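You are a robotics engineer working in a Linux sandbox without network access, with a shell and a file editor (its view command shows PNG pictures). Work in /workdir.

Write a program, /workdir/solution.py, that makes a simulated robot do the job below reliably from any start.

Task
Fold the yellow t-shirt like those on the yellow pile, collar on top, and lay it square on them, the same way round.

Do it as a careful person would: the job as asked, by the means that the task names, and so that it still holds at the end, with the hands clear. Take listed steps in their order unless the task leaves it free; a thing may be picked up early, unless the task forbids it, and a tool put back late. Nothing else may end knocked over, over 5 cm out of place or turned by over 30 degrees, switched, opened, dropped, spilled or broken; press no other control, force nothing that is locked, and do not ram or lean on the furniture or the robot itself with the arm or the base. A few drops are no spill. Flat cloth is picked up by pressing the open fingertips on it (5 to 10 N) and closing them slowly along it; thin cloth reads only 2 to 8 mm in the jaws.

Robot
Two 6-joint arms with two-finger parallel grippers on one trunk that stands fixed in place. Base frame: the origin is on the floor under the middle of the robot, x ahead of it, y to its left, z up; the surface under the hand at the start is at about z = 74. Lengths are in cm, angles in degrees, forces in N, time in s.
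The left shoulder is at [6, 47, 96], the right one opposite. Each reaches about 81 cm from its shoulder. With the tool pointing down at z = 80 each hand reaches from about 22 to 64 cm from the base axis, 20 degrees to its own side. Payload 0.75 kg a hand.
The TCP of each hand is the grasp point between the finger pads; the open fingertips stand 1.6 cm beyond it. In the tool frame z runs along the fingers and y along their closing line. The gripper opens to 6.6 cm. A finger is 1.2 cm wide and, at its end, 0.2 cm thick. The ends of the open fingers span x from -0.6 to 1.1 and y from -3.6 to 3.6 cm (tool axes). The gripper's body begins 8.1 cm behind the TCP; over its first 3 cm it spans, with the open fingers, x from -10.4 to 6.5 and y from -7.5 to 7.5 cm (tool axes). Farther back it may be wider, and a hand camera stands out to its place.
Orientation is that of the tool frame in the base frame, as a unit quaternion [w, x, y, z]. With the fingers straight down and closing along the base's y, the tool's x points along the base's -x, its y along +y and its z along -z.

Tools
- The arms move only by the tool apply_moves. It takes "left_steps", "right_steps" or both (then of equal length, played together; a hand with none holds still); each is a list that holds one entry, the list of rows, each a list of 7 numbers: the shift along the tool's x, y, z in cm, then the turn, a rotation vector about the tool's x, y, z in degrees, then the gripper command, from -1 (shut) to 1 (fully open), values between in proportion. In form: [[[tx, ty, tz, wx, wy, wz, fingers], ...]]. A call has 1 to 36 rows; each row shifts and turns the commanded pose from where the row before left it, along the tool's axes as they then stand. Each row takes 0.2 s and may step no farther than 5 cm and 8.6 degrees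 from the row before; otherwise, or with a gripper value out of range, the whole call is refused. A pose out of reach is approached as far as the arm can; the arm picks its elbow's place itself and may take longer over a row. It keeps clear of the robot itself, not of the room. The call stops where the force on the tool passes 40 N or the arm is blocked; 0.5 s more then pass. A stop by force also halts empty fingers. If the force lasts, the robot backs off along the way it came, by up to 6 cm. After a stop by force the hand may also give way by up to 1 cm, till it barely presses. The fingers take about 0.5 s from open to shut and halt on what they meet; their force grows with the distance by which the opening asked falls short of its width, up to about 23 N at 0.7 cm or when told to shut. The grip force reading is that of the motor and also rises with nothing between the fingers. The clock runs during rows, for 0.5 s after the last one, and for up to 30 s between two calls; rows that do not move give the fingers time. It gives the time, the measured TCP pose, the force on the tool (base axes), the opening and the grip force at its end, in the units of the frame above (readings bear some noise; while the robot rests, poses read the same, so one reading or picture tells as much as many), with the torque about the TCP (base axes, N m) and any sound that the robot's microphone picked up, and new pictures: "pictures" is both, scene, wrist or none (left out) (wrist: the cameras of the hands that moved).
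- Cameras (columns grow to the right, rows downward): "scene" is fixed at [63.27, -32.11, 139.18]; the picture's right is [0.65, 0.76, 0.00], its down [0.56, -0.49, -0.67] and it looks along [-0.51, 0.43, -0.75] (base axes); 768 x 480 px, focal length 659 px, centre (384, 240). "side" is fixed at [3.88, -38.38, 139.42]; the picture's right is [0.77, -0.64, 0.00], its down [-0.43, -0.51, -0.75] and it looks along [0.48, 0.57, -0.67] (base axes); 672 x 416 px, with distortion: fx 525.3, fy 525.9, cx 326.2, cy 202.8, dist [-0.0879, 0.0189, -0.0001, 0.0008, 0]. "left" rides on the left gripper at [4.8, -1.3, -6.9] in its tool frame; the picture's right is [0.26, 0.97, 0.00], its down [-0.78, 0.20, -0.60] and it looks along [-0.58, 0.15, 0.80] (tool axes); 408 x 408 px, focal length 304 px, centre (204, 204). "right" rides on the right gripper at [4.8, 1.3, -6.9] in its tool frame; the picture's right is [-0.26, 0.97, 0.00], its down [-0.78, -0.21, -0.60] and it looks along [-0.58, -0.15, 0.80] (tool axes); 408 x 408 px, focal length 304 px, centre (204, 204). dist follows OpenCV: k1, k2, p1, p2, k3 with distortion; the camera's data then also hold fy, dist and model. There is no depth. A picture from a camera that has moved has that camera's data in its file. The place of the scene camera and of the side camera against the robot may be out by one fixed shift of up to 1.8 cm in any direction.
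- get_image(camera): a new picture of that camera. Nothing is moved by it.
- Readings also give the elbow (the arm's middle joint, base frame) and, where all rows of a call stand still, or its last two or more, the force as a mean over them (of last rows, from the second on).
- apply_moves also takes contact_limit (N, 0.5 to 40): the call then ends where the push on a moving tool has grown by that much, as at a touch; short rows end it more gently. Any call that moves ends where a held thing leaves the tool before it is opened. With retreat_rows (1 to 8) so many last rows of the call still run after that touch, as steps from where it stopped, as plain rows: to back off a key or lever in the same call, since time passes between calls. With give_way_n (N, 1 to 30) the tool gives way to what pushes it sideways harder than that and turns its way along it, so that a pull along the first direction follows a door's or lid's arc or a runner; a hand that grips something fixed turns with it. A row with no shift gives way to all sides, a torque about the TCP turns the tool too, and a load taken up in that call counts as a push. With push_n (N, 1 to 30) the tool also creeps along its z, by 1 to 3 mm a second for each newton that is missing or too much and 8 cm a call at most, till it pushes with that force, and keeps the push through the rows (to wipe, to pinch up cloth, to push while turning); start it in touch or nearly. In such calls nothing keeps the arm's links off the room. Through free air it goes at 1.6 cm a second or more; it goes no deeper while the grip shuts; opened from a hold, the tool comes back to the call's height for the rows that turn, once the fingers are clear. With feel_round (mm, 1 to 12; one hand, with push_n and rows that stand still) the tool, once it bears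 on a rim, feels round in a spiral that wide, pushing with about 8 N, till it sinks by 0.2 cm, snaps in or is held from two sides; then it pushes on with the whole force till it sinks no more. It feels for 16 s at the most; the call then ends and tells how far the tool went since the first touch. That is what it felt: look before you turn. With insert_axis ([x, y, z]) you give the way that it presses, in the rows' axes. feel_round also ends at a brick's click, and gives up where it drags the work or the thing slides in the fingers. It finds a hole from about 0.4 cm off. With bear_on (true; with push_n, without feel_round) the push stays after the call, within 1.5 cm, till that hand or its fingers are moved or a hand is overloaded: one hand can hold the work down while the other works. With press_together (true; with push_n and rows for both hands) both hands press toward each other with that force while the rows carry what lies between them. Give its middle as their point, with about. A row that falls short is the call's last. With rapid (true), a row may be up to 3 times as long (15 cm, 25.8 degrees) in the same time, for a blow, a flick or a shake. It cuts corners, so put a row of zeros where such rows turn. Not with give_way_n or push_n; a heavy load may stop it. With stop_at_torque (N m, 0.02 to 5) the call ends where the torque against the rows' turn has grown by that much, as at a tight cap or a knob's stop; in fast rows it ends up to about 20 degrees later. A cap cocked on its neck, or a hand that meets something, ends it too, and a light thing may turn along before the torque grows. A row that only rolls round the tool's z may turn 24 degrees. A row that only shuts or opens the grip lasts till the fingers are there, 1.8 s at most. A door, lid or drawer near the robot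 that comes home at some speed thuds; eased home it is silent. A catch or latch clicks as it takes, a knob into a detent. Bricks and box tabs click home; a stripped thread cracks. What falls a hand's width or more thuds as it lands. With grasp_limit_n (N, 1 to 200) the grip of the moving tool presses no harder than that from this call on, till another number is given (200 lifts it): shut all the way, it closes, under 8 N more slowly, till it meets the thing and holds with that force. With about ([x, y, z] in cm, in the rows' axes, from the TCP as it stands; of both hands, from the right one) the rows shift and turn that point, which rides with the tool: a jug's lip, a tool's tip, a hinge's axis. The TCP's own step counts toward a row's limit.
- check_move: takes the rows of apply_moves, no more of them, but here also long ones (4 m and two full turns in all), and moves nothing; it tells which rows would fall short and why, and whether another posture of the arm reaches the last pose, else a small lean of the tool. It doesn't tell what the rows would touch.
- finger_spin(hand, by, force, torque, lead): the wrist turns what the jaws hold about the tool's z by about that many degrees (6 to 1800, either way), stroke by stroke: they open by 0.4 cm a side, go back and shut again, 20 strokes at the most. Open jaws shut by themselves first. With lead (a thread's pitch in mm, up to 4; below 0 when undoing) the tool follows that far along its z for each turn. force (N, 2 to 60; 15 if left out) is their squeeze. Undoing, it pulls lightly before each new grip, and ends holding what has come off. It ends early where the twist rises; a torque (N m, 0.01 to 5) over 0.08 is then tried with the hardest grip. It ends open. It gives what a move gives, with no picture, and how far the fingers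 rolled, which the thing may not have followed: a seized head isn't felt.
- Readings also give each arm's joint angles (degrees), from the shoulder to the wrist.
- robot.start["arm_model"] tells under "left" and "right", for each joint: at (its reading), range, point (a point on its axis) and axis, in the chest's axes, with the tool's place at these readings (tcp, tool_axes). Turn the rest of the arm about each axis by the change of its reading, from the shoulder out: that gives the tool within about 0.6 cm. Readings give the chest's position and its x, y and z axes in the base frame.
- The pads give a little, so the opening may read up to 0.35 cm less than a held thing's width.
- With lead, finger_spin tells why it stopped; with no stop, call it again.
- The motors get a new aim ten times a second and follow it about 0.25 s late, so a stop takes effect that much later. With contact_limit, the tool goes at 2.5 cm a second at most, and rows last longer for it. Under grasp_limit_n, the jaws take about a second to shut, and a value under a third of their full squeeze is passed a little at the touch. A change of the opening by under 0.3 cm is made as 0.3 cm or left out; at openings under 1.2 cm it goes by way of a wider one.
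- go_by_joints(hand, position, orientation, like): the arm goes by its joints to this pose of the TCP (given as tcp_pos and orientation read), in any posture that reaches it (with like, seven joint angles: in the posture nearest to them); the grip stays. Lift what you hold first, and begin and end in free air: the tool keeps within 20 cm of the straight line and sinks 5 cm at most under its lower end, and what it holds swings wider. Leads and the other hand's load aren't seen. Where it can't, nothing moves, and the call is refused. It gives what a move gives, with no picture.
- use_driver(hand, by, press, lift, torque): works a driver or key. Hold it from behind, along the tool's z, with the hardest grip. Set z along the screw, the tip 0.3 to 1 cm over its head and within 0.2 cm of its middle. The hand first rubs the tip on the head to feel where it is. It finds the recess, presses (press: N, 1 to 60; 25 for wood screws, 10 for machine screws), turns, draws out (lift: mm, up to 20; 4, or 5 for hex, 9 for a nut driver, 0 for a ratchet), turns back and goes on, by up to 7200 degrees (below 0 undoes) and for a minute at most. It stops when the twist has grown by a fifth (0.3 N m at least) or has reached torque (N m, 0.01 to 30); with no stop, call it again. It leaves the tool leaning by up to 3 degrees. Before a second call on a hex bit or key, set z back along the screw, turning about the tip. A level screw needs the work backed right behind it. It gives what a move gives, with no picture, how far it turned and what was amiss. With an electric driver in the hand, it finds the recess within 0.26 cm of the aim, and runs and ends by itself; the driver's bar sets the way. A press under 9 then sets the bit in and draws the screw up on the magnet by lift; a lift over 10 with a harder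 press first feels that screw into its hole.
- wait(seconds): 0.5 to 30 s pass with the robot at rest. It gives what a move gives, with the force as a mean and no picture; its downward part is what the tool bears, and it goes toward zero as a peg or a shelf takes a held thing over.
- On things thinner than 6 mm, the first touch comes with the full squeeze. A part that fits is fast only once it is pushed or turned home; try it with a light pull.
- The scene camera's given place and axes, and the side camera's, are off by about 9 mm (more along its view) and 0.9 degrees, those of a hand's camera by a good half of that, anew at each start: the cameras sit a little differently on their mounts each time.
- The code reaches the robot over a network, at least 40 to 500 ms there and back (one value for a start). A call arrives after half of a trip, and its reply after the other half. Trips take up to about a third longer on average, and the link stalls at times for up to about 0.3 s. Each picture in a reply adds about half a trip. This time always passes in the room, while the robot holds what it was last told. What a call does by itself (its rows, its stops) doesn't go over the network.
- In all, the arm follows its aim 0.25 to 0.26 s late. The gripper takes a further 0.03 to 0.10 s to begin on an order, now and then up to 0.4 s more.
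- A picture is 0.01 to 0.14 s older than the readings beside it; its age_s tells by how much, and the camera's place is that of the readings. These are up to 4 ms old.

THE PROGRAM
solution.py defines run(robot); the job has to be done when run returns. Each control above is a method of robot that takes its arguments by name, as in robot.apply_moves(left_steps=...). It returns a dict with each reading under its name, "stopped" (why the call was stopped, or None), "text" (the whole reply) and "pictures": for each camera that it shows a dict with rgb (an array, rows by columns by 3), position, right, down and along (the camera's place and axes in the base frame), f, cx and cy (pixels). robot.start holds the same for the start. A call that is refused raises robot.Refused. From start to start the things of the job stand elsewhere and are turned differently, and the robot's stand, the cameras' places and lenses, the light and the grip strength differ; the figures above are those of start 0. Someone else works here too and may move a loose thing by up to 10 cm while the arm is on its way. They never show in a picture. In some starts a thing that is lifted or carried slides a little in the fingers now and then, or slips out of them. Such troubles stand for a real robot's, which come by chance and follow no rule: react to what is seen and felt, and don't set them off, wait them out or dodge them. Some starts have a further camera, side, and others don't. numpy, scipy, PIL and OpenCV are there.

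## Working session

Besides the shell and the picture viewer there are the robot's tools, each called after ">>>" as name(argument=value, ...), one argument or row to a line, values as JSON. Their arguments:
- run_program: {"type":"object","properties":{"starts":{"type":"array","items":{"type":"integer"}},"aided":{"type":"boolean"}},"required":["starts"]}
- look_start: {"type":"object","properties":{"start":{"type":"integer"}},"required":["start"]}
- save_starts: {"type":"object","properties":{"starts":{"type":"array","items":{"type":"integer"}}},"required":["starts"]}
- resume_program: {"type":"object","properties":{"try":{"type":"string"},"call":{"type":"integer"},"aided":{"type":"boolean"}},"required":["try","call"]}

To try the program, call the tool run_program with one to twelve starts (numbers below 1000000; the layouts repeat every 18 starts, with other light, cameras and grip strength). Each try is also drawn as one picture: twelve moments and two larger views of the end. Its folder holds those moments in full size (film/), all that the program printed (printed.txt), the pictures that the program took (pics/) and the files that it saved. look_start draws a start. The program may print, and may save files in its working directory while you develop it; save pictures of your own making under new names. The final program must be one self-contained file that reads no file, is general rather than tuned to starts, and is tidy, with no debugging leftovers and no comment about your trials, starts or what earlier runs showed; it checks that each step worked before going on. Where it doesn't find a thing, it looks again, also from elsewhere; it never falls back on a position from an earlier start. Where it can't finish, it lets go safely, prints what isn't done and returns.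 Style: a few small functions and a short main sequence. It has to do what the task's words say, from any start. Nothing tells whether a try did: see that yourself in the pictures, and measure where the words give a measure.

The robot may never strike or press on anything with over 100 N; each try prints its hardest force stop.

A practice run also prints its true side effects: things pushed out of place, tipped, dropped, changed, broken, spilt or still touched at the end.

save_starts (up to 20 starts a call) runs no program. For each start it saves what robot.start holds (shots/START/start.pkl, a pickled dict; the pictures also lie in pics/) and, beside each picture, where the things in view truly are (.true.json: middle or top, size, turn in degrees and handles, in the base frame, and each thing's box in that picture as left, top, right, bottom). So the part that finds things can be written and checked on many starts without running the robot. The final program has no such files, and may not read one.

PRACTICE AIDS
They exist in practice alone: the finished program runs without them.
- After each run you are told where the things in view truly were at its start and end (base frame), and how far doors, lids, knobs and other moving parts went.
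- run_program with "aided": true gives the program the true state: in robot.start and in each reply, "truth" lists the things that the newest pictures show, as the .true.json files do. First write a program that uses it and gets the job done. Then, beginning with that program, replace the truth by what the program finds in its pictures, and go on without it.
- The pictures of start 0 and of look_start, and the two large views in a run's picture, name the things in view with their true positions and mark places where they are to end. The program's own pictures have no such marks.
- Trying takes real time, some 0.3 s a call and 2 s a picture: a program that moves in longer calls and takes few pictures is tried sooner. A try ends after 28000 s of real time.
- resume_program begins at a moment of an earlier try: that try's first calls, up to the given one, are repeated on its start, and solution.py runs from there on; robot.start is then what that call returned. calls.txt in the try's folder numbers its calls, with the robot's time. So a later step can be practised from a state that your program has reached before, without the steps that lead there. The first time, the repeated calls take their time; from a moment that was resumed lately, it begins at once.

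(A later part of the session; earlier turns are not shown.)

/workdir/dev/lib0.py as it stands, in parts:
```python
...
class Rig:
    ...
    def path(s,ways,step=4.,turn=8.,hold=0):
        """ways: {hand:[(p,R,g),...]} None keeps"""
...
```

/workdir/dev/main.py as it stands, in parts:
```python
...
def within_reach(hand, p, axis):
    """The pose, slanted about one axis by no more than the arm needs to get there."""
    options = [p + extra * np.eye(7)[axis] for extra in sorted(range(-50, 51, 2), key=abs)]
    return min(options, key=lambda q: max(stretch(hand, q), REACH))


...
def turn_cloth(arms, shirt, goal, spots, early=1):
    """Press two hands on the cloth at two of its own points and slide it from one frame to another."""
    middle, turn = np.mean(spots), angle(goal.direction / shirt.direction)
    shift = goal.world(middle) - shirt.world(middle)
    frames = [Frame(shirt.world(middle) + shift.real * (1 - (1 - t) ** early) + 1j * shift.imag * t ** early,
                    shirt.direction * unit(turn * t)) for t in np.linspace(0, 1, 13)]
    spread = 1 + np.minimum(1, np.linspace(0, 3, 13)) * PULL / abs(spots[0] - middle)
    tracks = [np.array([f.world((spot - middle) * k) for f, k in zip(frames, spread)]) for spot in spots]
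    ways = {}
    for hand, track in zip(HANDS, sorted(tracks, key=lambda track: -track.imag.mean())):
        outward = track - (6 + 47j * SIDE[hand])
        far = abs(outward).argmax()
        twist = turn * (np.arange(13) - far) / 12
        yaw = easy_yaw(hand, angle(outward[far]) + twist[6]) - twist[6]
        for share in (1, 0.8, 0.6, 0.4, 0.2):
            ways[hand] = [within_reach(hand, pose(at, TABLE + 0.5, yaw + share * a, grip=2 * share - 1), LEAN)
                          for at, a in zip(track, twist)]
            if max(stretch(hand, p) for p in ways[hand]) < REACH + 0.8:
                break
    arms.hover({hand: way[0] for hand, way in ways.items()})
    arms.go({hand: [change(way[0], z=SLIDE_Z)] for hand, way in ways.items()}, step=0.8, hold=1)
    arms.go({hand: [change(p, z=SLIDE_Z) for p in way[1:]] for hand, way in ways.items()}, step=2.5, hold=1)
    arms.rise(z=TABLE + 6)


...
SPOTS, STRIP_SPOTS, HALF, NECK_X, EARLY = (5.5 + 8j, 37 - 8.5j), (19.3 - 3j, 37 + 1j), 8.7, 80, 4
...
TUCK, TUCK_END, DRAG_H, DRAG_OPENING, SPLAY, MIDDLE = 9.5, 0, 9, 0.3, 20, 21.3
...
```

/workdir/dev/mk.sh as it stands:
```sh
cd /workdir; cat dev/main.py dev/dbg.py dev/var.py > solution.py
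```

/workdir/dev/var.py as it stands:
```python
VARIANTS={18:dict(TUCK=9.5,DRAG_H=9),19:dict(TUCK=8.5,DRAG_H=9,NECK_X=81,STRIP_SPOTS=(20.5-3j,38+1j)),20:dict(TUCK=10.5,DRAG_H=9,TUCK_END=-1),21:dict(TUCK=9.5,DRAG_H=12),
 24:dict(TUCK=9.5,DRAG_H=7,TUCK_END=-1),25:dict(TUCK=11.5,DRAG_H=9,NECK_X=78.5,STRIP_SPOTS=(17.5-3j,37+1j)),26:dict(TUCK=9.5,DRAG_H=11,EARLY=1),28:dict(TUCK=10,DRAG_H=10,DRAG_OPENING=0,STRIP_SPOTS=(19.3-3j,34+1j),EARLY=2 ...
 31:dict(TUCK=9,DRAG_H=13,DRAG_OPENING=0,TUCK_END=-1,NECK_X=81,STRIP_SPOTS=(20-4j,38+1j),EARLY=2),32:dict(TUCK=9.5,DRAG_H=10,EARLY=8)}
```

```bash
cd /workdir; python3 - <<'EOF'
import sys
sys.path.insert(0,'dev'); from ed import *
rep("shift.imag * t ** early","shift.imag * t ** min(early, 2)")
rep("range(-50, 51, 2), key=abs)]","range(-50, 51, 2), key=abs)\n               if abs(p[axis] + extra) <= 44]")
rep("18:dict(TUCK=9.5,DRAG_H=9)","18:dict(TUCK=9.5,DRAG_H=9,EARLY=1.5)",'dev/var.py')
rep("EARLY=8","EARLY=6",'dev/var.py')
EOF
sh dev/mk.sh; python3 dev/dry2.py 18 19 20 25 26 31 32 | cut -c1-130; echo; grep -E "turn_cloth t" /tmp/log.txt | grep " l " | awk 'NR%4==0' | cut -c1-80
```

```text
== 18|> 31.7-22.0j 9|> 32.7-0.5j 0|> 37.2-45.5j 27
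== 19|> 46.6-24.0j -15|> 33.0-21.0j -9|> 32.7-0.5j 0|> 37.3-38.1j -31|> 42.4-41.2j -37
== 20|> 31.7-22.0j 9|> 32.7-0.5j 0|> 34.1-44.0j 9
== 25|> 33.0-21.0j 9|> 32.7-0.5j 0|> 46.0-45.0j 25
== 26|> 43.7-22.0j 0|> 33.0-21.0j 0|> 32.7-0.5j 0|> 39.8-42.4j -24
== 31|> 31.7-22.0j 9|> 32.7-0.5j 0|> 35.8-37.7j 26
== 32|> 33.0-21.0j 9|> 32.7-0.5j 0|> 37.1-38.7j 8|

 29 turn_cloth t=75 l [ 61.    2.6  73.7 -38.9   0.   44.    0.6] off [ 0.  0.  
111 turn_cloth t=75 l [ 60.8   2.6  73.7 -39.    0.   44.    0.6] off [ 0.  0.  
206 turn_cloth t=74 l [ 61.    2.6  73.7 -38.9   0.   44.    0.6] off [ 0.  0.  
286 turn_cloth t=75 l [ 61.3   2.6  73.7 -38.8   0.   44.    1. ] off [0. 0. 0. 
367 turn_cloth t=75 l [ 61.    2.6  73.7 -38.9   0.   44.    1. ] off [0. 0. 0. 
455 turn_cloth t=74 l [ 61.3   3.6  73.7 -38.1   0.   42.    0.6] off [0. 0. 0. 
536 turn_cloth t=74 l [ 61.    2.6  73.7 -38.9   0.   44.    0.6] off [0. 0. 0. 
```

>>> run_program(
  starts=[18,19,20,21,24,25,26,28,31,32],
  aided=true,
)

```text
start 18: the program ran to its end; ended at 104 s after 31 calls; force stops 0; side effects: club tee is still touched; picture: runs/018_start18/film.png
truly, at the start (base frame, cm): yellow t-shirt middle [42.2, -7.2, 74.2], its own corners (two of the hem, then the upper outer ends) [[66.1, -22.8, 74.2], [64.6, 10.4, 74.2], [29.6, 17.4, 74.3], [31.9, -33.0, 74.3]], the middle of its top edge [21.9, -8.2, 74.2], 100% lying open; folded yellow t-shirt middle [37.2, -45.5, 77.1], turned -57.0 degrees; letter cube middle [26.1, 32.8, 75.6], turned -86.0 degrees; round bead middle [30.5, 35.2, 75.7], turned -74.0 degrees; folded yellow t-shirt middle [37.5, -46.6, 75.0], turned -59.0 degrees; beadable pen middle [40.8, 40.0, 83.0], turned -90.0 degrees; letter cube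 middle [26.1, 37.6, 75.6], turned -90.0 degrees; end ball middle [30.5, 40.0, 75.7], turned -90.0 degrees; pin board middle [28.3, 40.0, 74.7], turned -90.0 degrees; letter cube middle [26.1, 42.4, 75.6], turned -94.0 degrees; round bead middle [30.5, 44.8, 75.7], turned -82.0 degrees
truly, at the end (base frame, cm): yellow t-shirt middle [58.8, 0.8, 74.9], its own corners (two of the hem, then the upper outer ends) [[36.9, -2.0, 74.2], [39.2, -10.0, 74.2], [65.7, 8.6, 74.5], [65.2, 5.4, 74.2]], the middle of its top edge [75.0, 10.0, 74.2], 45% lying open; leaflet middle [74.2, 36.5, 87.3], turned -90.0 degrees; folded yellow t-shirt middle [37.2, -45.5, 77.1], turned -57.0 degrees; folded yellow t-shirt middle [37.5, -46.6, 75.0], turned -59.0 degrees; letter cube middle [26.1, 32.8, 75.6], turned -86.0 degrees; beadable pen middle [40.8, 40.0, 83.0], turned -90.0 degrees; round bead middle [30.5, 35.2, 75.7], turned -74.0 degrees

start 19: the program ran to its end; ended at 108 s after 34 calls; force stops 0; side effects: club tee is still touched; picture: runs/018_start19/film.png
truly, at the start (base frame, cm): yellow t-shirt middle [41.7, 2.0, 74.2], its own corners (two of the hem, then the upper outer ends) [[65.7, -13.5, 74.2], [63.9, 19.8, 74.2], [28.9, 26.6, 74.3], [31.5, -23.8, 74.3]], the middle of its top edge [21.4, 0.9, 74.2], 100% lying open; round bead middle [30.5, 40.2, 75.7], turned -74.0 degrees; letter cube middle [26.1, 37.8, 75.6], turned -86.0 degrees; letter cube middle [26.1, 42.6, 75.6], turned -90.0 degrees; pin board middle [28.3, 45.0, 74.7], turned -90.0 degrees; folded yellow t-shirt middle [42.4, -41.2, 77.1], turned -121.0 degrees; folded yellow t-shirt middle [41.7, -41.4, 75.0], turned -124.0 degrees; leaflet middle [74.2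, 41.5, 87.3], turned -90.0 degrees
truly, at the end (base frame, cm): yellow t-shirt middle [57.0, 2.2, 75.2], its own corners (two of the hem, then the upper outer ends) [[38.8, -8.3, 74.2], [44.1, -16.0, 74.2], [62.6, 10.1, 75.4], [59.4, 9.9, 76.0]], the middle of its top edge [67.3, 17.5, 74.2], 43% lying open; folded yellow t-shirt middle [42.4, -41.2, 77.1], turned -121.0 degrees; folded yellow t-shirt middle [41.7, -41.4, 75.0], turned -124.0 degrees; leaflet middle [74.2, 41.5, 87.3], turned -90.0 degrees

start 20: the program ran to its end; ended at 340 s after 106 calls; force stops 0; side effects: none; picture: runs/018_start20/film.png
truly, at the start (base frame, cm): yellow t-shirt middle [41.7, 2.0, 74.2], its own corners (two of the hem, then the upper outer ends) [[65.7, -13.5, 74.2], [63.9, 19.8, 74.2], [28.9, 26.6, 74.3], [31.5, -23.8, 74.3]], the middle of its top edge [21.4, 0.9, 74.2], 100% lying open; letter cube middle [26.1, 37.8, 75.6], turned -86.0 degrees; round bead middle [30.5, 40.2, 75.7], turned -74.0 degrees; beadable pen middle [40.8, 45.0, 83.0], turned -90.0 degrees; letter cube middle [26.1, 42.6, 75.6], turned -90.0 degrees; end ball middle [30.5, 45.0, 75.7], turned -90.0 degrees; folded yellow t-shirt middle [34.1, -44.0, 77.1], turned -75.0 degrees; pin board middle [28.3, 45.0, 74.7], turned -90.0 degrees; folded yellow t-shirt middle [34.3, -44.3, 75.0], turned -77.0 degrees; letter cube middle [26.1, 47.4, 75.6], turned -94.0 degrees; round bead middle [30.5, 49.8, 75.7], turned -82.0 degrees
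truly, at the end (base frame, cm): yellow t-shirt middle [32.8, -45.4, 79.4], its own corners (two of the hem, then the upper outer ends) [[42.3, -39.2, 79.2], [38.8, -51.4, 79.9], [35.1, -40.6, 79.6], [36.4, -45.7, 79.4]], the middle of its top edge [43.0, -48.2, 79.8], 29% lying open; folded yellow t-shirt middle [32.9, -44.6, 77.1], turned -83.0 degrees; folded yellow t-shirt middle [34.5, -43.0, 75.0], turned -81.0 degrees; letter cube middle [26.1, 37.8, 75.6], turned -86.0 degrees; round bead middle [30.5, 40.2, 75.7], turned -74.0 degrees; beadable pen middle [40.8, 45.0, 83.0], turned -90.0 degrees; letter cube middle [26.1, 42.6, 75.6], turned -90.0 degrees

start 21: the program ran to its end; ended at 98 s after 31 calls; force stops 0; side effects: club tee is still touched; picture: runs/018_start21/film.png
truly, at the start (base frame, cm): yellow t-shirt middle [41.7, -3.0, 74.2], its own corners (two of the hem, then the upper outer ends) [[65.7, -18.4, 74.2], [63.9, 14.8, 74.2], [28.9, 21.6, 74.3], [31.5, -28.8, 74.3]], the middle of its top edge [21.4, -4.1, 74.2], 100% lying open; folded yellow t-shirt middle [44.6, -45.0, 77.1], turned -113.0 degrees; folded yellow t-shirt middle [44.0, -45.3, 75.0], turned -115.0 degrees; letter cube middle [26.1, 32.8, 75.6], turned -86.0 degrees; round bead middle [30.5, 35.2, 75.7], turned -74.0 degrees; beadable pen middle [40.8, 40.0, 83.0], turned -90.0 degrees; letter cube middle [26.1, 37.6, 75.6], turned -90.0 degrees; end ball middle [30.5, 40.0, 75.7], turned -90.0 degrees; pin board middle [28.3, 40.0, 74.7], turned -90.0 degrees; letter cube middle [26.1, 42.4, 75.6], turned -94.0 degrees; round bead middle [30.5, 44.8, 75.7], turned -82.0 degrees; letter cube middle [26.1, 47.2, 75.6], turned -98.0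 degrees
truly, at the end (base frame, cm): yellow t-shirt middle [57.5, 1.7, 75.0], its own corners (two of the hem, then the upper outer ends) [[39.3, -11.3, 74.2], [42.2, -12.5, 74.1], [60.9, 11.9, 74.7], [67.5, 7.5, 74.1]], the middle of its top edge [69.2, 15.9, 74.3], 45% lying open; folded yellow t-shirt middle [44.6, -45.0, 77.1], turned -113.0 degrees; folded yellow t-shirt middle [44.0, -45.3, 75.0], turned -115.0 degrees; leaflet middle [74.2, 36.5, 87.3], turned -90.0 degrees; beadable pen middle [40.8, 40.0, 83.0], turned -90.0 degrees; round bead middle [30.5, 35.2, 75.7], turned -74.0 degrees; letter cube middle [26.1, 32.8, 75.6], turned -86.0 degrees

start 24: the program ran to its end; ended at 271 s after 86 calls; force stops 0; side effects: club pile was pushed out of place; club tee is still touched; picture: runs/018_start24/film.png
truly, at the start (base frame, cm): yellow t-shirt middle [41.7, 2.0, 74.2], its own corners (two of the hem, then the upper outer ends) [[65.7, -13.5, 74.2], [63.9, 19.8, 74.2], [28.9, 26.6, 74.3], [31.5, -23.8, 74.3]], the middle of its top edge [21.4, 0.9, 74.2], 100% lying open; letter cube middle [26.1, 37.8, 75.6], turned -86.0 degrees; pin board middle [28.3, 45.0, 74.7], turned -90.0 degrees; folded yellow t-shirt middle [50.4, -37.5, 77.1], turned -76.0 degrees; folded yellow t-shirt middle [50.7, -37.7, 75.0], turned -79.0 degrees; leaflet middle [74.2, 41.5, 87.3], turned -90.0 degrees
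truly, at the end (base frame, cm): yellow t-shirt middle [58.8, 0.6, 75.2], its own corners (two of the hem, then the upper outer ends) [[54.6, 6.3, 74.7], [49.8, -3.6, 74.1], [67.7, 0.9, 75.8], [63.0, 3.1, 75.5]], the middle of its top edge [75.2, -1.4, 74.2], 36% lying open; folded yellow t-shirt middle [35.1, -1.7, 75.0], turned -89.0 degrees; folded yellow t-shirt middle [33.7, -0.9, 77.1], turned -89.0 degrees; leaflet middle [74.2, 41.5, 87.3], turned -90.0 degrees

start 25: the program ran to its end; ended at 302 s after 102 calls; force stops 0; side effects: club pile was pushed out of place; picture: runs/018_start25/film.png
truly, at the start (base frame, cm): yellow t-shirt middle [41.7, 2.0, 74.2], its own corners (two of the hem, then the upper outer ends) [[65.7, -13.4, 74.2], [63.9, 19.8, 74.2], [28.9, 26.6, 74.3], [31.5, -23.8, 74.3]], the middle of its top edge [21.4, 0.9, 74.2], 100% lying open; letter cube middle [26.1, 37.8, 75.6], turned -86.0 degrees; round bead middle [30.5, 40.2, 75.7], turned -74.0 degrees; beadable pen middle [40.8, 45.0, 83.0], turned -90.0 degrees; letter cube middle [26.1, 42.6, 75.6], turned -90.0 degrees; folded yellow t-shirt middle [46.0, -45.0, 77.1], turned -71.0 degrees; end ball middle [30.5, 45.0, 75.7], turned -90.0 degrees; pin board middle [28.3, 45.0, 74.7], turned -90.0 degrees; folded yellow t-shirt middle [46.2, -45.5, 75.0], turned -74.0 degrees; letter cube middle [26.1, 47.4, 75.6], turned -94.0 degrees; round bead middle [30.5, 49.8, 75.7], turned -82.0 degrees; letter cube middle [26.1, 52.2, 75.6], turned -98.0 degrees
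truly, at the end (base frame, cm): yellow t-shirt middle [32.4, -50.0, 79.8], its own corners (two of the hem, then the upper outer ends) [[34.7, -43.4, 80.4], [29.8, -55.2, 80.8], [35.8, -46.1, 79.5], [37.3, -48.3, 78.3]], the middle of its top edge [44.2, -49.3, 78.3], 27% lying open; folded yellow t-shirt middle [36.3, -48.3, 77.1], turned -79.0 degrees; letter cube middle [26.1, 37.8, 75.6], turned -86.0 degrees; folded yellow t-shirt middle [37.0, -47.1, 75.0], turned -79.0 degrees; round bead middle [30.5, 40.2, 75.7], turned -74.0 degrees; beadable pen middle [40.8, 45.0, 83.0], turned -90.0 degrees; letter cube middle [26.1, 42.6, 75.6], turned -90.0 degrees

start 26: the program ran to its end; ended at 278 s after 93 calls; force stops 1, the hardest at 40 N; side effects: club pile was pushed out of place; club tee is still touched; picture: runs/018_start26/film.png
truly, at the start (base frame, cm): yellow t-shirt middle [41.7, 2.0, 74.2], its own corners (two of the hem, then the upper outer ends) [[65.7, -13.5, 74.2], [63.9, 19.8, 74.2], [28.9, 26.6, 74.3], [31.5, -23.8, 74.3]], the middle of its top edge [21.4, 0.9, 74.2], 100% lying open; letter cube middle [26.1, 37.8, 75.6], turned -86.0 degrees; folded yellow t-shirt middle [39.8, -42.4, 77.1], turned -120.0 degrees; folded yellow t-shirt middle [39.1, -42.6, 75.0], turned -122.0 degrees; pin board middle [28.3, 45.0, 74.7], turned -90.0 degrees
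truly, at the end (base frame, cm): yellow t-shirt middle [30.1, -4.4, 79.3], its own corners (two of the hem, then the upper outer ends) [[39.4, 3.9, 79.2], [35.7, -6.7, 79.4], [33.8, 1.4, 79.7], [34.3, -7.1, 79.4]], the middle of its top edge [40.6, -4.1, 78.6], 28% lying open; folded yellow t-shirt middle [32.2, -3.6, 77.1], turned -83.0 degrees; folded yellow t-shirt middle [33.2, -3.6, 75.0], turned -82.0 degrees; letter cube middle [26.1, 37.8, 75.6], turned -86.0 degrees; pin board middle [28.3, 45.0, 74.7], turned -90.0 degrees; beadable pen middle [40.8, 45.0, 83.0], turned -90.0 degrees

start 28: the program ran to its end; ended at 114 s after 36 calls; force stops 1, the hardest at 40 N; side effects: club tee is still touched; picture: runs/018_start28/film.png
truly, at the start (base frame, cm): yellow t-shirt middle [41.7, 2.0, 74.2], its own corners (two of the hem, then the upper outer ends) [[65.7, -13.4, 74.2], [63.9, 19.8, 74.2], [28.9, 26.6, 74.3], [31.5, -23.8, 74.3]], the middle of its top edge [21.4, 0.9, 74.2], 100% lying open; beadable pen middle [40.8, 45.0, 83.0], turned -90.0 degrees; letter cube middle [26.1, 37.8, 75.6], turned -86.0 degrees; round bead middle [30.5, 40.2, 75.7], turned -74.0 degrees; letter cube middle [26.1, 42.6, 75.6], turned -90.0 degrees; end ball middle [30.5, 45.0, 75.7], turned -90.0 degrees; pin board middle [28.3, 45.0, 74.7], turned -90.0 degrees; letter cube middle [26.1, 47.4, 75.6], turned -94.0 degrees; round bead middle [30.5, 49.8, 75.7], turned -82.0 degrees; letter cube middle [26.1, 52.2, 75.6], turned -98.0 degrees
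truly, at the end (base frame, cm): yellow t-shirt middle [49.0, 3.2, 74.7], its own corners (two of the hem, then the upper outer ends) [[35.9, -15.6, 74.2], [43.5, -18.2, 74.3], [47.6, 15.7, 74.5], [54.6, 10.5, 74.1]], the middle of its top edge [55.1, 21.6, 74.2], 50% lying open; folded yellow t-shirt middle [37.8, -45.2, 77.1], turned -109.0 degrees; folded yellow t-shirt middle [37.3, -45.8, 75.0], turned -111.0 degrees; letter cube middle [26.1, 37.8, 75.6], turned -86.0 degrees; round bead middle [30.5, 40.2, 75.7], turned -74.0 degrees; beadable pen middle [40.8, 45.0, 83.0], turned -90.0 degrees; letter cube middle [26.1, 42.6, 75.6], turned -90.0 degrees; end ball middle [30.5, 45.0, 75.7], turned -90.0 degrees

start 31: the program ran to its end; ended at 238 s after 79 calls; force stops 0; side effects: club pile was pushed out of place; club tee is still touched; picture: runs/018_start31/film.png
truly, at the start (base frame, cm): yellow t-shirt middle [41.7, 2.0, 74.2], its own corners (two of the hem, then the upper outer ends) [[65.7, -13.5, 74.2], [63.9, 19.8, 74.2], [28.9, 26.6, 74.3], [31.5, -23.8, 74.3]], the middle of its top edge [21.4, 0.9, 74.2], 100% lying open; beadable pen middle [40.8, 45.0, 83.0], turned -90.0 degrees; round bead middle [30.5, 40.2, 75.7], turned -74.0 degrees; letter cube middle [26.1, 37.8, 75.6], turned -86.0 degrees; pin board middle [28.3, 45.0, 74.7], turned -90.0 degrees; folded yellow t-shirt middle [35.8, -37.7, 77.1], turned -58.0 degrees; folded yellow t-shirt middle [36.1, -38.9, 75.0], turned -61.0 degrees; leaflet middle [74.2, 41.5, 87.3], turned -90.0 degrees
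truly, at the end (base frame, cm): yellow t-shirt middle [29.8, -5.6, 79.5], its own corners (two of the hem, then the upper outer ends) [[37.9, 1.2, 80.1], [38.8, -11.5, 79.5], [33.0, -0.2, 79.9], [34.5, -6.9, 78.7]], the middle of its top edge [40.4, -5.4, 78.7], 27% lying open; folded yellow t-shirt middle [30.9, -4.8, 77.1], turned -80.0 degrees; folded yellow t-shirt middle [30.9, -5.0, 75.0], turned -80.0 degrees; letter cube middle [26.1, 37.8, 75.6], turned -86.0 degrees; round bead middle [30.5, 40.2, 75.7], turned -74.0 degrees; pin board middle [28.3, 45.0, 74.7], turned -90.0 degrees

start 32: the program ran to its end; ended at 100 s after 31 calls; force stops 0; side effects: club tee is still touched; picture: runs/018_start32/film.png
truly, at the start (base frame, cm): yellow t-shirt middle [41.7, 2.0, 74.2], its own corners (two of the hem, then the upper outer ends) [[65.7, -13.5, 74.2], [63.9, 19.8, 74.2], [28.9, 26.6, 74.3], [31.5, -23.8, 74.3]], the middle of its top edge [21.4, 0.9, 74.2], 100% lying open; folded yellow t-shirt middle [37.1, -38.7, 77.1], turned -88.0 degrees; folded yellow t-shirt middle [37.0, -39.5, 75.0], turned -91.0 degrees; letter cube middle [26.1, 37.8, 75.6], turned -86.0 degrees; round bead middle [30.5, 40.2, 75.7], turned -74.0 degrees; beadable pen middle [40.8, 45.0, 83.0], turned -90.0 degrees; letter cube middle [26.1, 42.6, 75.6], turned -90.0 degrees; end ball middle [30.5, 45.0, 75.7], turned -90.0 degrees; pin board middle [28.3, 45.0, 74.7], turned -90.0 degrees; letter cube middle [26.1, 47.4, 75.6], turned -94.0 degrees; round bead middle [30.5, 49.8, 75.7], turned -82.0 degrees
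truly, at the end (base frame, cm): yellow t-shirt middle [57.9, 1.0, 74.9], its own corners (two of the hem, then the upper outer ends) [[37.3, -9.3, 74.2], [43.1, -15.0, 74.1], [61.4, 10.6, 74.7], [65.2, 7.9, 75.7]], the middle of its top edge [71.0, 14.8, 74.2], 46% lying open; folded yellow t-shirt middle [37.1, -38.7, 77.1], turned -88.0 degrees; folded yellow t-shirt middle [37.0, -39.5, 75.0], turned -91.0 degrees; leaflet middle [74.2, 41.5, 87.3], turned -90.0 degrees
```

```bash
cd /workdir; for s in 18 19 20 21 24 25 26 28 31 32; do echo "== $s"; grep -E "ERR" runs/018_start$s/log.txt | awk 'NR%2==1' | cut -c1-260 | sed 's/off.*w / /' | tail -3;  grep PINCH runs/018_start$s/log.txt | sed "s/PINCH//; s/[{}' ]//g" | tr '\n' ' '; echo; done; cat dev/sheet.py
```

```text
== 18
 31 turn_cloth t=104 l [ 61.    2.6  73.7 -38.9   0.   44.    0.2]  23: the arm would meet the other arm; short by 1.2 cm an
l:0.59,r:0.59 l:0.57,r:0.63 
== 19
 34 turn_cloth t=108 l [ 60.8   2.6  73.7 -39.    0.   44.    0.6]  19: the arm would meet the other arm; short by 0.4 cm an
l:0.52,r:0.52 l:0.23,r:0.29 l:0.61 
== 20
l:0.3,r:0.35 l:0.29,r:0.32 l:0.35,r:0.38 l:0.3,r:0.4 l:0.3,r:0.38 l:0.32,r:0.42 l:0.61,r:0.19 r:0.37 r:0.35 r:0.61 
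== 21
 31 turn_cloth t=98 l [ 61.    2.6  73.7 -38.9   0.   44.    0.6]  17: the arm would meet the other arm; short by 0.3 cm and
l:0.66,r:0.66 l:0.62,r:0.62 
== 24
 83 take/pinch/shut_on t=266 l [ 58.5   5.5  74.6 -74.3   1.8  25.2  -1. ]  2: joint 2 at its end (1 is at the shoulder); sho
 84 take/pinch/shut_on t=267 l [ 58.5   5.5  74.6 -74.2   1.8  25.2  -1. ]  2: joint 2 at its end (1 is at the shoulder); sho
 86 take/pinch/shut_on t=271 r [56.1 -5.4 75.6 62.9  2.4 18.6  0.6]  4: joint 2 at its end (1 is at the shoulder); short by 0
l:0.3,r:0.3 l:0.3,r:0.34 l:0.49,r:0.65 l:0.61 l:2.43,r:2.43 l:0.49,r:0.38 l:0.49,r:0.38 l:0.61,r:0.65 l:0.57,r:0.49 l:0.57,r:0.46 l:0.57,r:0.46 
== 25
l:0.31,r:0.36 l:0.32,r:0.16 r:0.4 l:0.62,r:0.4 r:0.63 l:0.64,r:0.84 
== 26
 93 push t=278 l [ 31.2  -6.1  74.1 -81.9   2.    4.2   1. ]  4 (left hand): the force on the tool passed its limit at 40 N (the readings are from after the stop); the commanded pose i
l:0.32,r:0.34 l:0.31,r:0.27 l:0.68,r:0.44 r:0.46 r:0.61 l:0.32,r:0.7 l:0.65 
== 28
 23 fold_side/pinch/shut_on t=69 l [ 49.8  18.2  74.6 -90.6  -1.4  27.5  -1. ]  the measured one
 27 fold_side/pinch/shut_on t=82 r [ 50.2 -19.1  74.4  88.   -1.8  28.8  -1. ]  3 (right hand): the force on the tool passed its limit at 40 N (the readings are from after the stop
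 36 turn_cloth t=114 r [45.7 -1.6 73.7 48.9  0.   6.   1. ]  the measured one
l:0.29,r:0.36 l:0.68,r:0.61 l:0.43,r:0.22 r:3.31 r:0.32 
== 31
 79 drag_onto t=238 l [ 20.1   0.9  80.6 -61.5 -12.   22.   -1. ]  10: the arm would meet the robot's body; short by 0.5 cm a
l:0.31,r:0.34 l:0.28,r:0.34 l:0.64,r:0.62 l:0.22,r:0.2 l:0.28,r:0.28 l:0.31,r:0.36 l:0.39,r:0.22 
== 32
 31 turn_cloth t=100 l [ 61.    2.6  73.7 -38.9   0.   44.    0.6]  18: the arm would meet the other arm; short by 0.4 cm an
l:0.3,r:0.33 l:0.3,r:0.3 
# sheet.py run starts looks(comma; negative from end) : crops of ortho looks, one row per start
import sys,glob,cv2,numpy as np
run,starts,looks=sys.argv[1],sys.argv[2].split(','),[int(a) for a in sys.argv[3].split(',')]
x0,x1=(int(a) for a in (sys.argv[4] if len(sys.argv)>4 else '80,270').split(','))
rows=[]
for s in starts:
    F=sorted(glob.glob(f'/workdir/runs/{run}_start{s}/L*.png')); row=[]
    for n in looks:
        try: f=F[n-1 if n>0 else n]; im=cv2.imread(f)[:,x0:x1].copy(); cv2.putText(im,f'{s} {f[-7:-4]}',(2,12),0,.45,(0,0,200),1)
        except IndexError: im=np.zeros((310,x1-x0,3),np.uint8)
        row.append(im)
    rows.append(np.hstack(row))
k=max(1,1950//rows[0].shape[1]); rows+=[rows[0]*0]*(-len(rows)%k)
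cv2.imwrite('/tmp/a.png',np.vstack([np.hstack(rows[i:i+k]) for i in range(0,len(rows),k)]))
```

```bash
cd /workdir; cat > dev/sheet.py <<'EOF'
# sheet.py run starts looks(comma; negative from end) [x0,x1 [y0,y1]]: crops of ortho looks
import sys,glob,cv2,numpy as np
run,starts,looks=sys.argv[1],sys.argv[2].split(','),[int(a) for a in sys.argv[3].split(',')]
x0,x1=(int(a) for a in (sys.argv[4] if len(sys.argv)>4 else '80,270').split(','))
y0,y1=(int(a) for a in (sys.argv[5] if len(sys.argv)>5 else '0,360').split(','))
ims=[]
for s in starts:
    F=sorted(glob.glob(f'/workdir/runs/{run}_start{s}/L*.png'))
    for n in looks:
        try: f=F[n-1 if n>0 else n]; im=cv2.imread(f)[y0:y1,x0:x1].copy(); cv2.putText(im,f'{s} {f[-7:-4]}',(2,12),0,.45,(0,0,200),1); ims.append(im)
        except IndexError: pass
k=min(len(ims),1900//(x1-x0)); ims+=[ims[0]*0]*(-len(ims)%k)
cv2.imwrite('/tmp/a.png',np.vstack([np.hstack(ims[i:i+k]) for i in range(0,len(ims),k)]))
EOF
python3 dev/sheet.py 018 20,24,25,26,31 6,7,-4,-3,-2,-1 85,255 0,350; python3 - <<'EOF'
import cv2,numpy as np,glob
EOF
```

```text
(no output)
```

View /tmp/a.png

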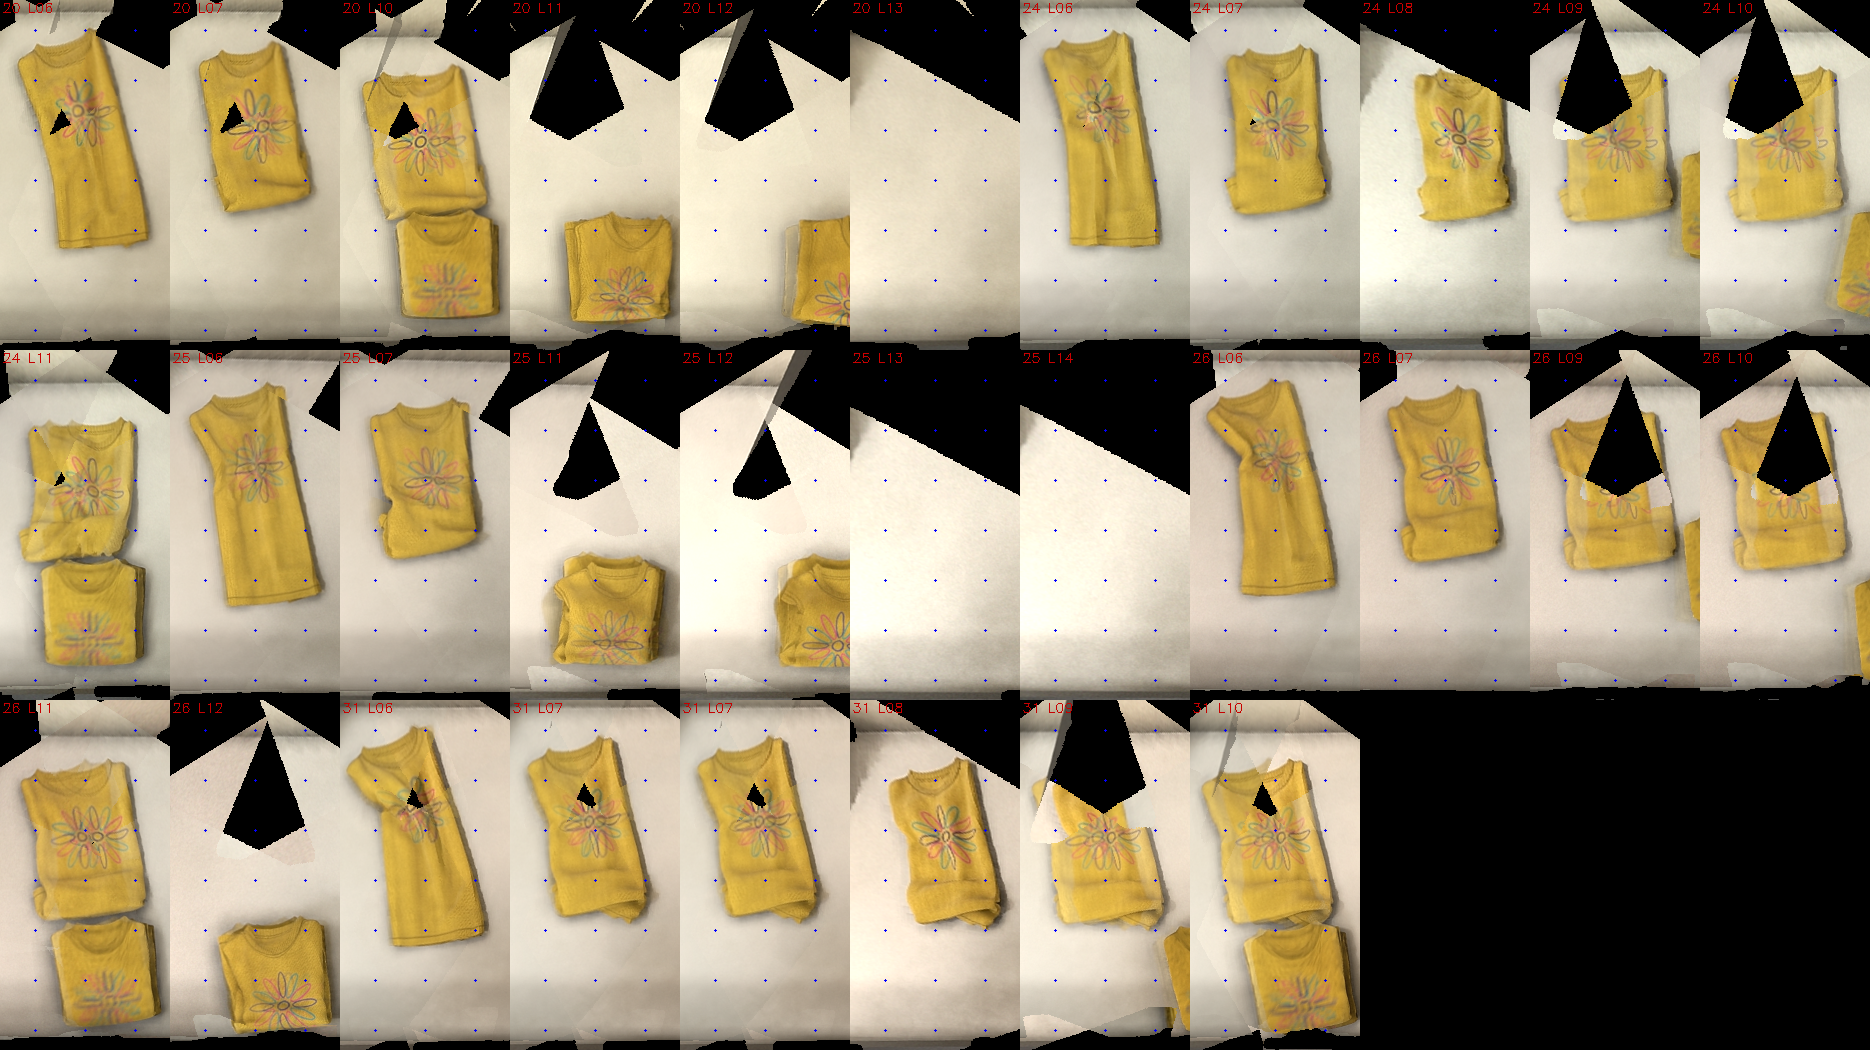

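```bash
cd /workdir; python3 - <<'EOF'
import cv2,numpy as np
ims=[cv2.imread(f'runs/018_start{s}/film.png')[600:1000] for s in (20,25,26,31)]
cv2.imwrite('/tmp/a.png',np.vstack([np.hstack([ims[0][:,:640],ims[1][:,:640]]),np.hstack([ims[2][:,:640],ims[3][:,:640]])]))
EOF
for s in 20 26 31; do grep -E "SNAP|ENDS|ACROSS|PILE|LOOK (7|1[0-9])" runs/018_start$s/log.txt | cut -c1-230; done
```

```text
ENDS 36.8-4.2j 76.6+4.8j 12.8
ACROSS 47.2-2.3j 12.8 w 17.4
LOOK 7 call 54 _cloth/cloth [('neck', [75.9, 0.6, 74.2], 'hem', [[53.1, 2.9, 74.4], [56.0, -6.6, 74.1]], 'top', 77.8), ([34.1, -44.0, 77.1], -75.0)]
ENDS 44.7-2.4j 75.2+2.8j 9.7
PILE 34.0-43.7j 17.0
PILE 31.6-22.0j 4.8
LOOK 10 call 71 move_pile/_dpile/docked_pile [('neck', [75.9, 0.6, 74.2], 'hem', [[53.1, 2.9, 74.4], [56.0, -6.6, 74.1]], 'top', 77.8), ([33.7, -4.6, 77.1], -88.0), ([33.8, -5.2, 75.0], -88.0)]
PILE docked 33.4-4.5j 4.1
ACROSS 55.6-0.5j 8.4 w 18.2
SNAP 85 [([66.0, -4.0, 74.2], [[53.1, 3.1, 74.4], [55.5, -7.8, 74.6], [56.5, 3.1, 74.6], [57.1, -1.1, 75.7]]), ([33.7, -4.6], -88.0), ([33.8, -5.2], -88.0)]
SNAP 86 [([53.2, -8.3, 74.4], [[50.7, 1.4, 75.2], [48.4, -10.3, 76.8], [47.0, 0.3, 78.3], [47.4, -4.5, 77.1]]), ([33.6, -4.7], -88.0), ([33.8, -5.2], -88.0)]
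SNAP 87 [([44.5, -9.2, 79.3], [[44.7, -0.3, 78.4], [40.0, -11.7, 80.0], [37.6, -0.7, 79.7], [38.2, -5.9, 79.5]]), ([32.1, -4.8], -89.0), ([33.8, -5.2], -88.0)]
SNAP 88 [([41.7, -9.0, 79.8], [[41.9, -0.1, 79.2], [37.2, -11.7, 79.9], [34.5, -0.6, 79.8], [35.4, -5.8, 79.5]]), ([32.1, -4.8], -89.0), ([33.8, -5.2], -88.0)]
LOOK 11 call 91 _pile/pile [('neck', [41.8, -9.0, 79.8], 'hem', [[42.0, -0.1, 79.2], [37.3, -11.7, 79.9]], 'top', 81.9), ([32.1, -4.8, 77.1], -89.0)]
PILE 32.4-5.0j -0.0
LOOK 12 call 98 _pile/pile [('neck', [40.1, -22.0, 79.8], 'hem', [[41.7, -13.3, 79.2], [35.3, -24.0, 79.9]], 'top', 82.0), ([31.2, -16.2, 77.1], -97.0), ([32.8, -15.9, 75.0], -94.0)]
PILE 31.4-17.1j -3.6
LOOK 13 call 106 move_pile/_pile/pile [('neck', [43.0, -48.2, 79.8], 'hem', [[42.3, -39.2, 79.2], [38.8, -51.4, 79.9]], 'top', 82.0), ([32.9, -44.6, 77.1], -83.0), ([34.5, -43.0, 75.0], -81.0)]
PILE 33.4-43.8j 1.3
ENDS 37.2-3.4j 77.3+5.0j 11.8
ACROSS 46.6-1.9j 11.8 w 17.9
LOOK 7 call 51 _cloth/cloth [('neck', [76.8, 3.6, 74.2], 'hem', [[50.4, 7.2, 74.8], [52.4, -2.6, 74.3]], 'top', 77.6), ([39.8, -42.4, 77.1], -120.0)]
ENDS 44.8-1.9j 75.9+3.0j 9.0
PILE 38.5-42.8j -29.7
PILE 42.6-23.0j 1.1
LOOK 10 call 67 move_pile/_pile/pile [('neck', [76.8, 3.6, 74.2], 'hem', [[50.4, 7.2, 74.8], [52.4, -2.6, 74.3]], 'top', 77.6), ([31.2, -22.5, 77.1], -87.0), ([32.3, -23.0, 75.0], -90.0)]
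PILE 30.6-22.9j 1.1
LOOK 11 call 75 move_pile/_dpile/docked_pile [('neck', [76.8, 3.6, 74.2], 'hem', [[50.4, 7.2, 74.8], [52.4, -2.6, 74.3]], 'top', 77.6), ([32.2, -3.4, 77.1], -82.0)]
PILE docked 32.3-4.2j 7.5
ACROSS 57.5-0.6j 7.5 w 17.9
SNAP 83 [([65.1, 0.8, 74.2], [[50.2, 7.7, 75.6], [52.3, -2.8, 74.4], [56.3, 5.9, 75.1], [55.5, -3.6, 74.1]]), ([32.2, -3.4], -82.0), ([33.2, -3.5], -82.0)]
SNAP 84 [([50.0, -1.5, 74.2], [[46.2, 7.4, 77.0], [45.7, -4.4, 77.2], [44.0, 3.5, 78.2], [45.3, -4.8, 78.2]]), ([32.2, -3.4], -82.0), ([33.2, -3.5], -82.0)]
SNAP 85 [([43.2, -3.1, 78.5], [[41.4, 5.1, 78.9], [38.1, -5.8, 79.4], [36.0, 2.2, 79.7], [36.8, -6.2, 79.5]]), ([32.2, -3.4], -82.0), ([33.2, -3.5], -82.0)]
SNAP 86 [([40.5, -3.5, 78.7], [[39.1, 4.6, 79.1], [35.8, -6.4, 79.4], [33.6, 1.7, 79.9], [34.4, -6.7, 79.4]]), ([32.2, -3.4], -82.0), ([33.2, -3.5], -82.0)]
LOOK 12 call 89 _pile/pile [('neck', [40.6, -3.6, 78.7], 'hem', [[39.2, 4.6, 79.1], [35.8, -6.3, 79.4]], 'top', 81.8), ([32.2, -3.4, 77.1], -82.0)]
PILE 30.9-4.1j 5.9
ENDS 37.4-3.2j 78.3+5.3j 11.7
ACROSS 46.3-1.5j 11.7 w 18.0
LOOK 7 call 45 _cloth/cloth [('neck', [75.9, 3.7, 74.2], 'hem', [[49.7, 4.2, 74.2], [48.1, -6.3, 74.9]], 'top', 77.6), ([35.8, -37.7, 77.1], -58.0), ([36.1, -38.9, 75.0], -61.0)]
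ENDS 42.5-2.1j 75.7+5.0j 12.1
PILE 35.7-38.2j 32.5
PILE 31.2-22.0j 12.2
LOOK 10 call 62 move_pile/_dpile/docked_pile [('neck', [75.9, 3.7, 74.2], 'hem', [[49.7, 4.2, 74.2], [48.1, -6.2, 74.9]], 'top', 77.8), ([30.9, -4.8, 77.1], -80.0), ([30.9, -5.0, 75.0], -80.0)]
PILE docked 30.7-5.0j 8.5
ACROSS 55.8+0.4j 10.0 w 17.8
SNAP 76 [([64.4, 0.9, 74.2], [[50.2, 5.2, 74.2], [47.9, -5.9, 74.8], [54.9, 5.6, 75.4], [54.7, -2.9, 74.2]]), ([30.9, -4.8], -80.0), ([30.9, -5.0], -80.0)]
SNAP 77 [([48.8, -3.4, 74.2], [[45.6, 4.1, 75.6], [47.6, -9.5, 75.6], [43.0, 1.8, 78.8], [44.2, -4.9, 77.6]]), ([30.9, -4.8], -80.0), ([30.9, -5.0], -80.0)]
SNAP 78 [([43.7, -4.5, 77.5], [[41.7, 1.9, 79.4], [42.6, -10.6, 79.1], [36.7, 0.4, 80.1], [38.0, -6.2, 78.9]]), ([30.9, -4.8], -80.0), ([30.9, -5.0], -80.0)]
SNAP 79 [([40.4, -5.4, 78.7], [[37.9, 1.2, 80.1], [38.8, -11.5, 79.5], [33.1, -0.2, 79.9], [34.5, -6.9, 78.7]]), ([30.9, -4.8], -80.0), ([30.9, -5.0], -80.0)]
```

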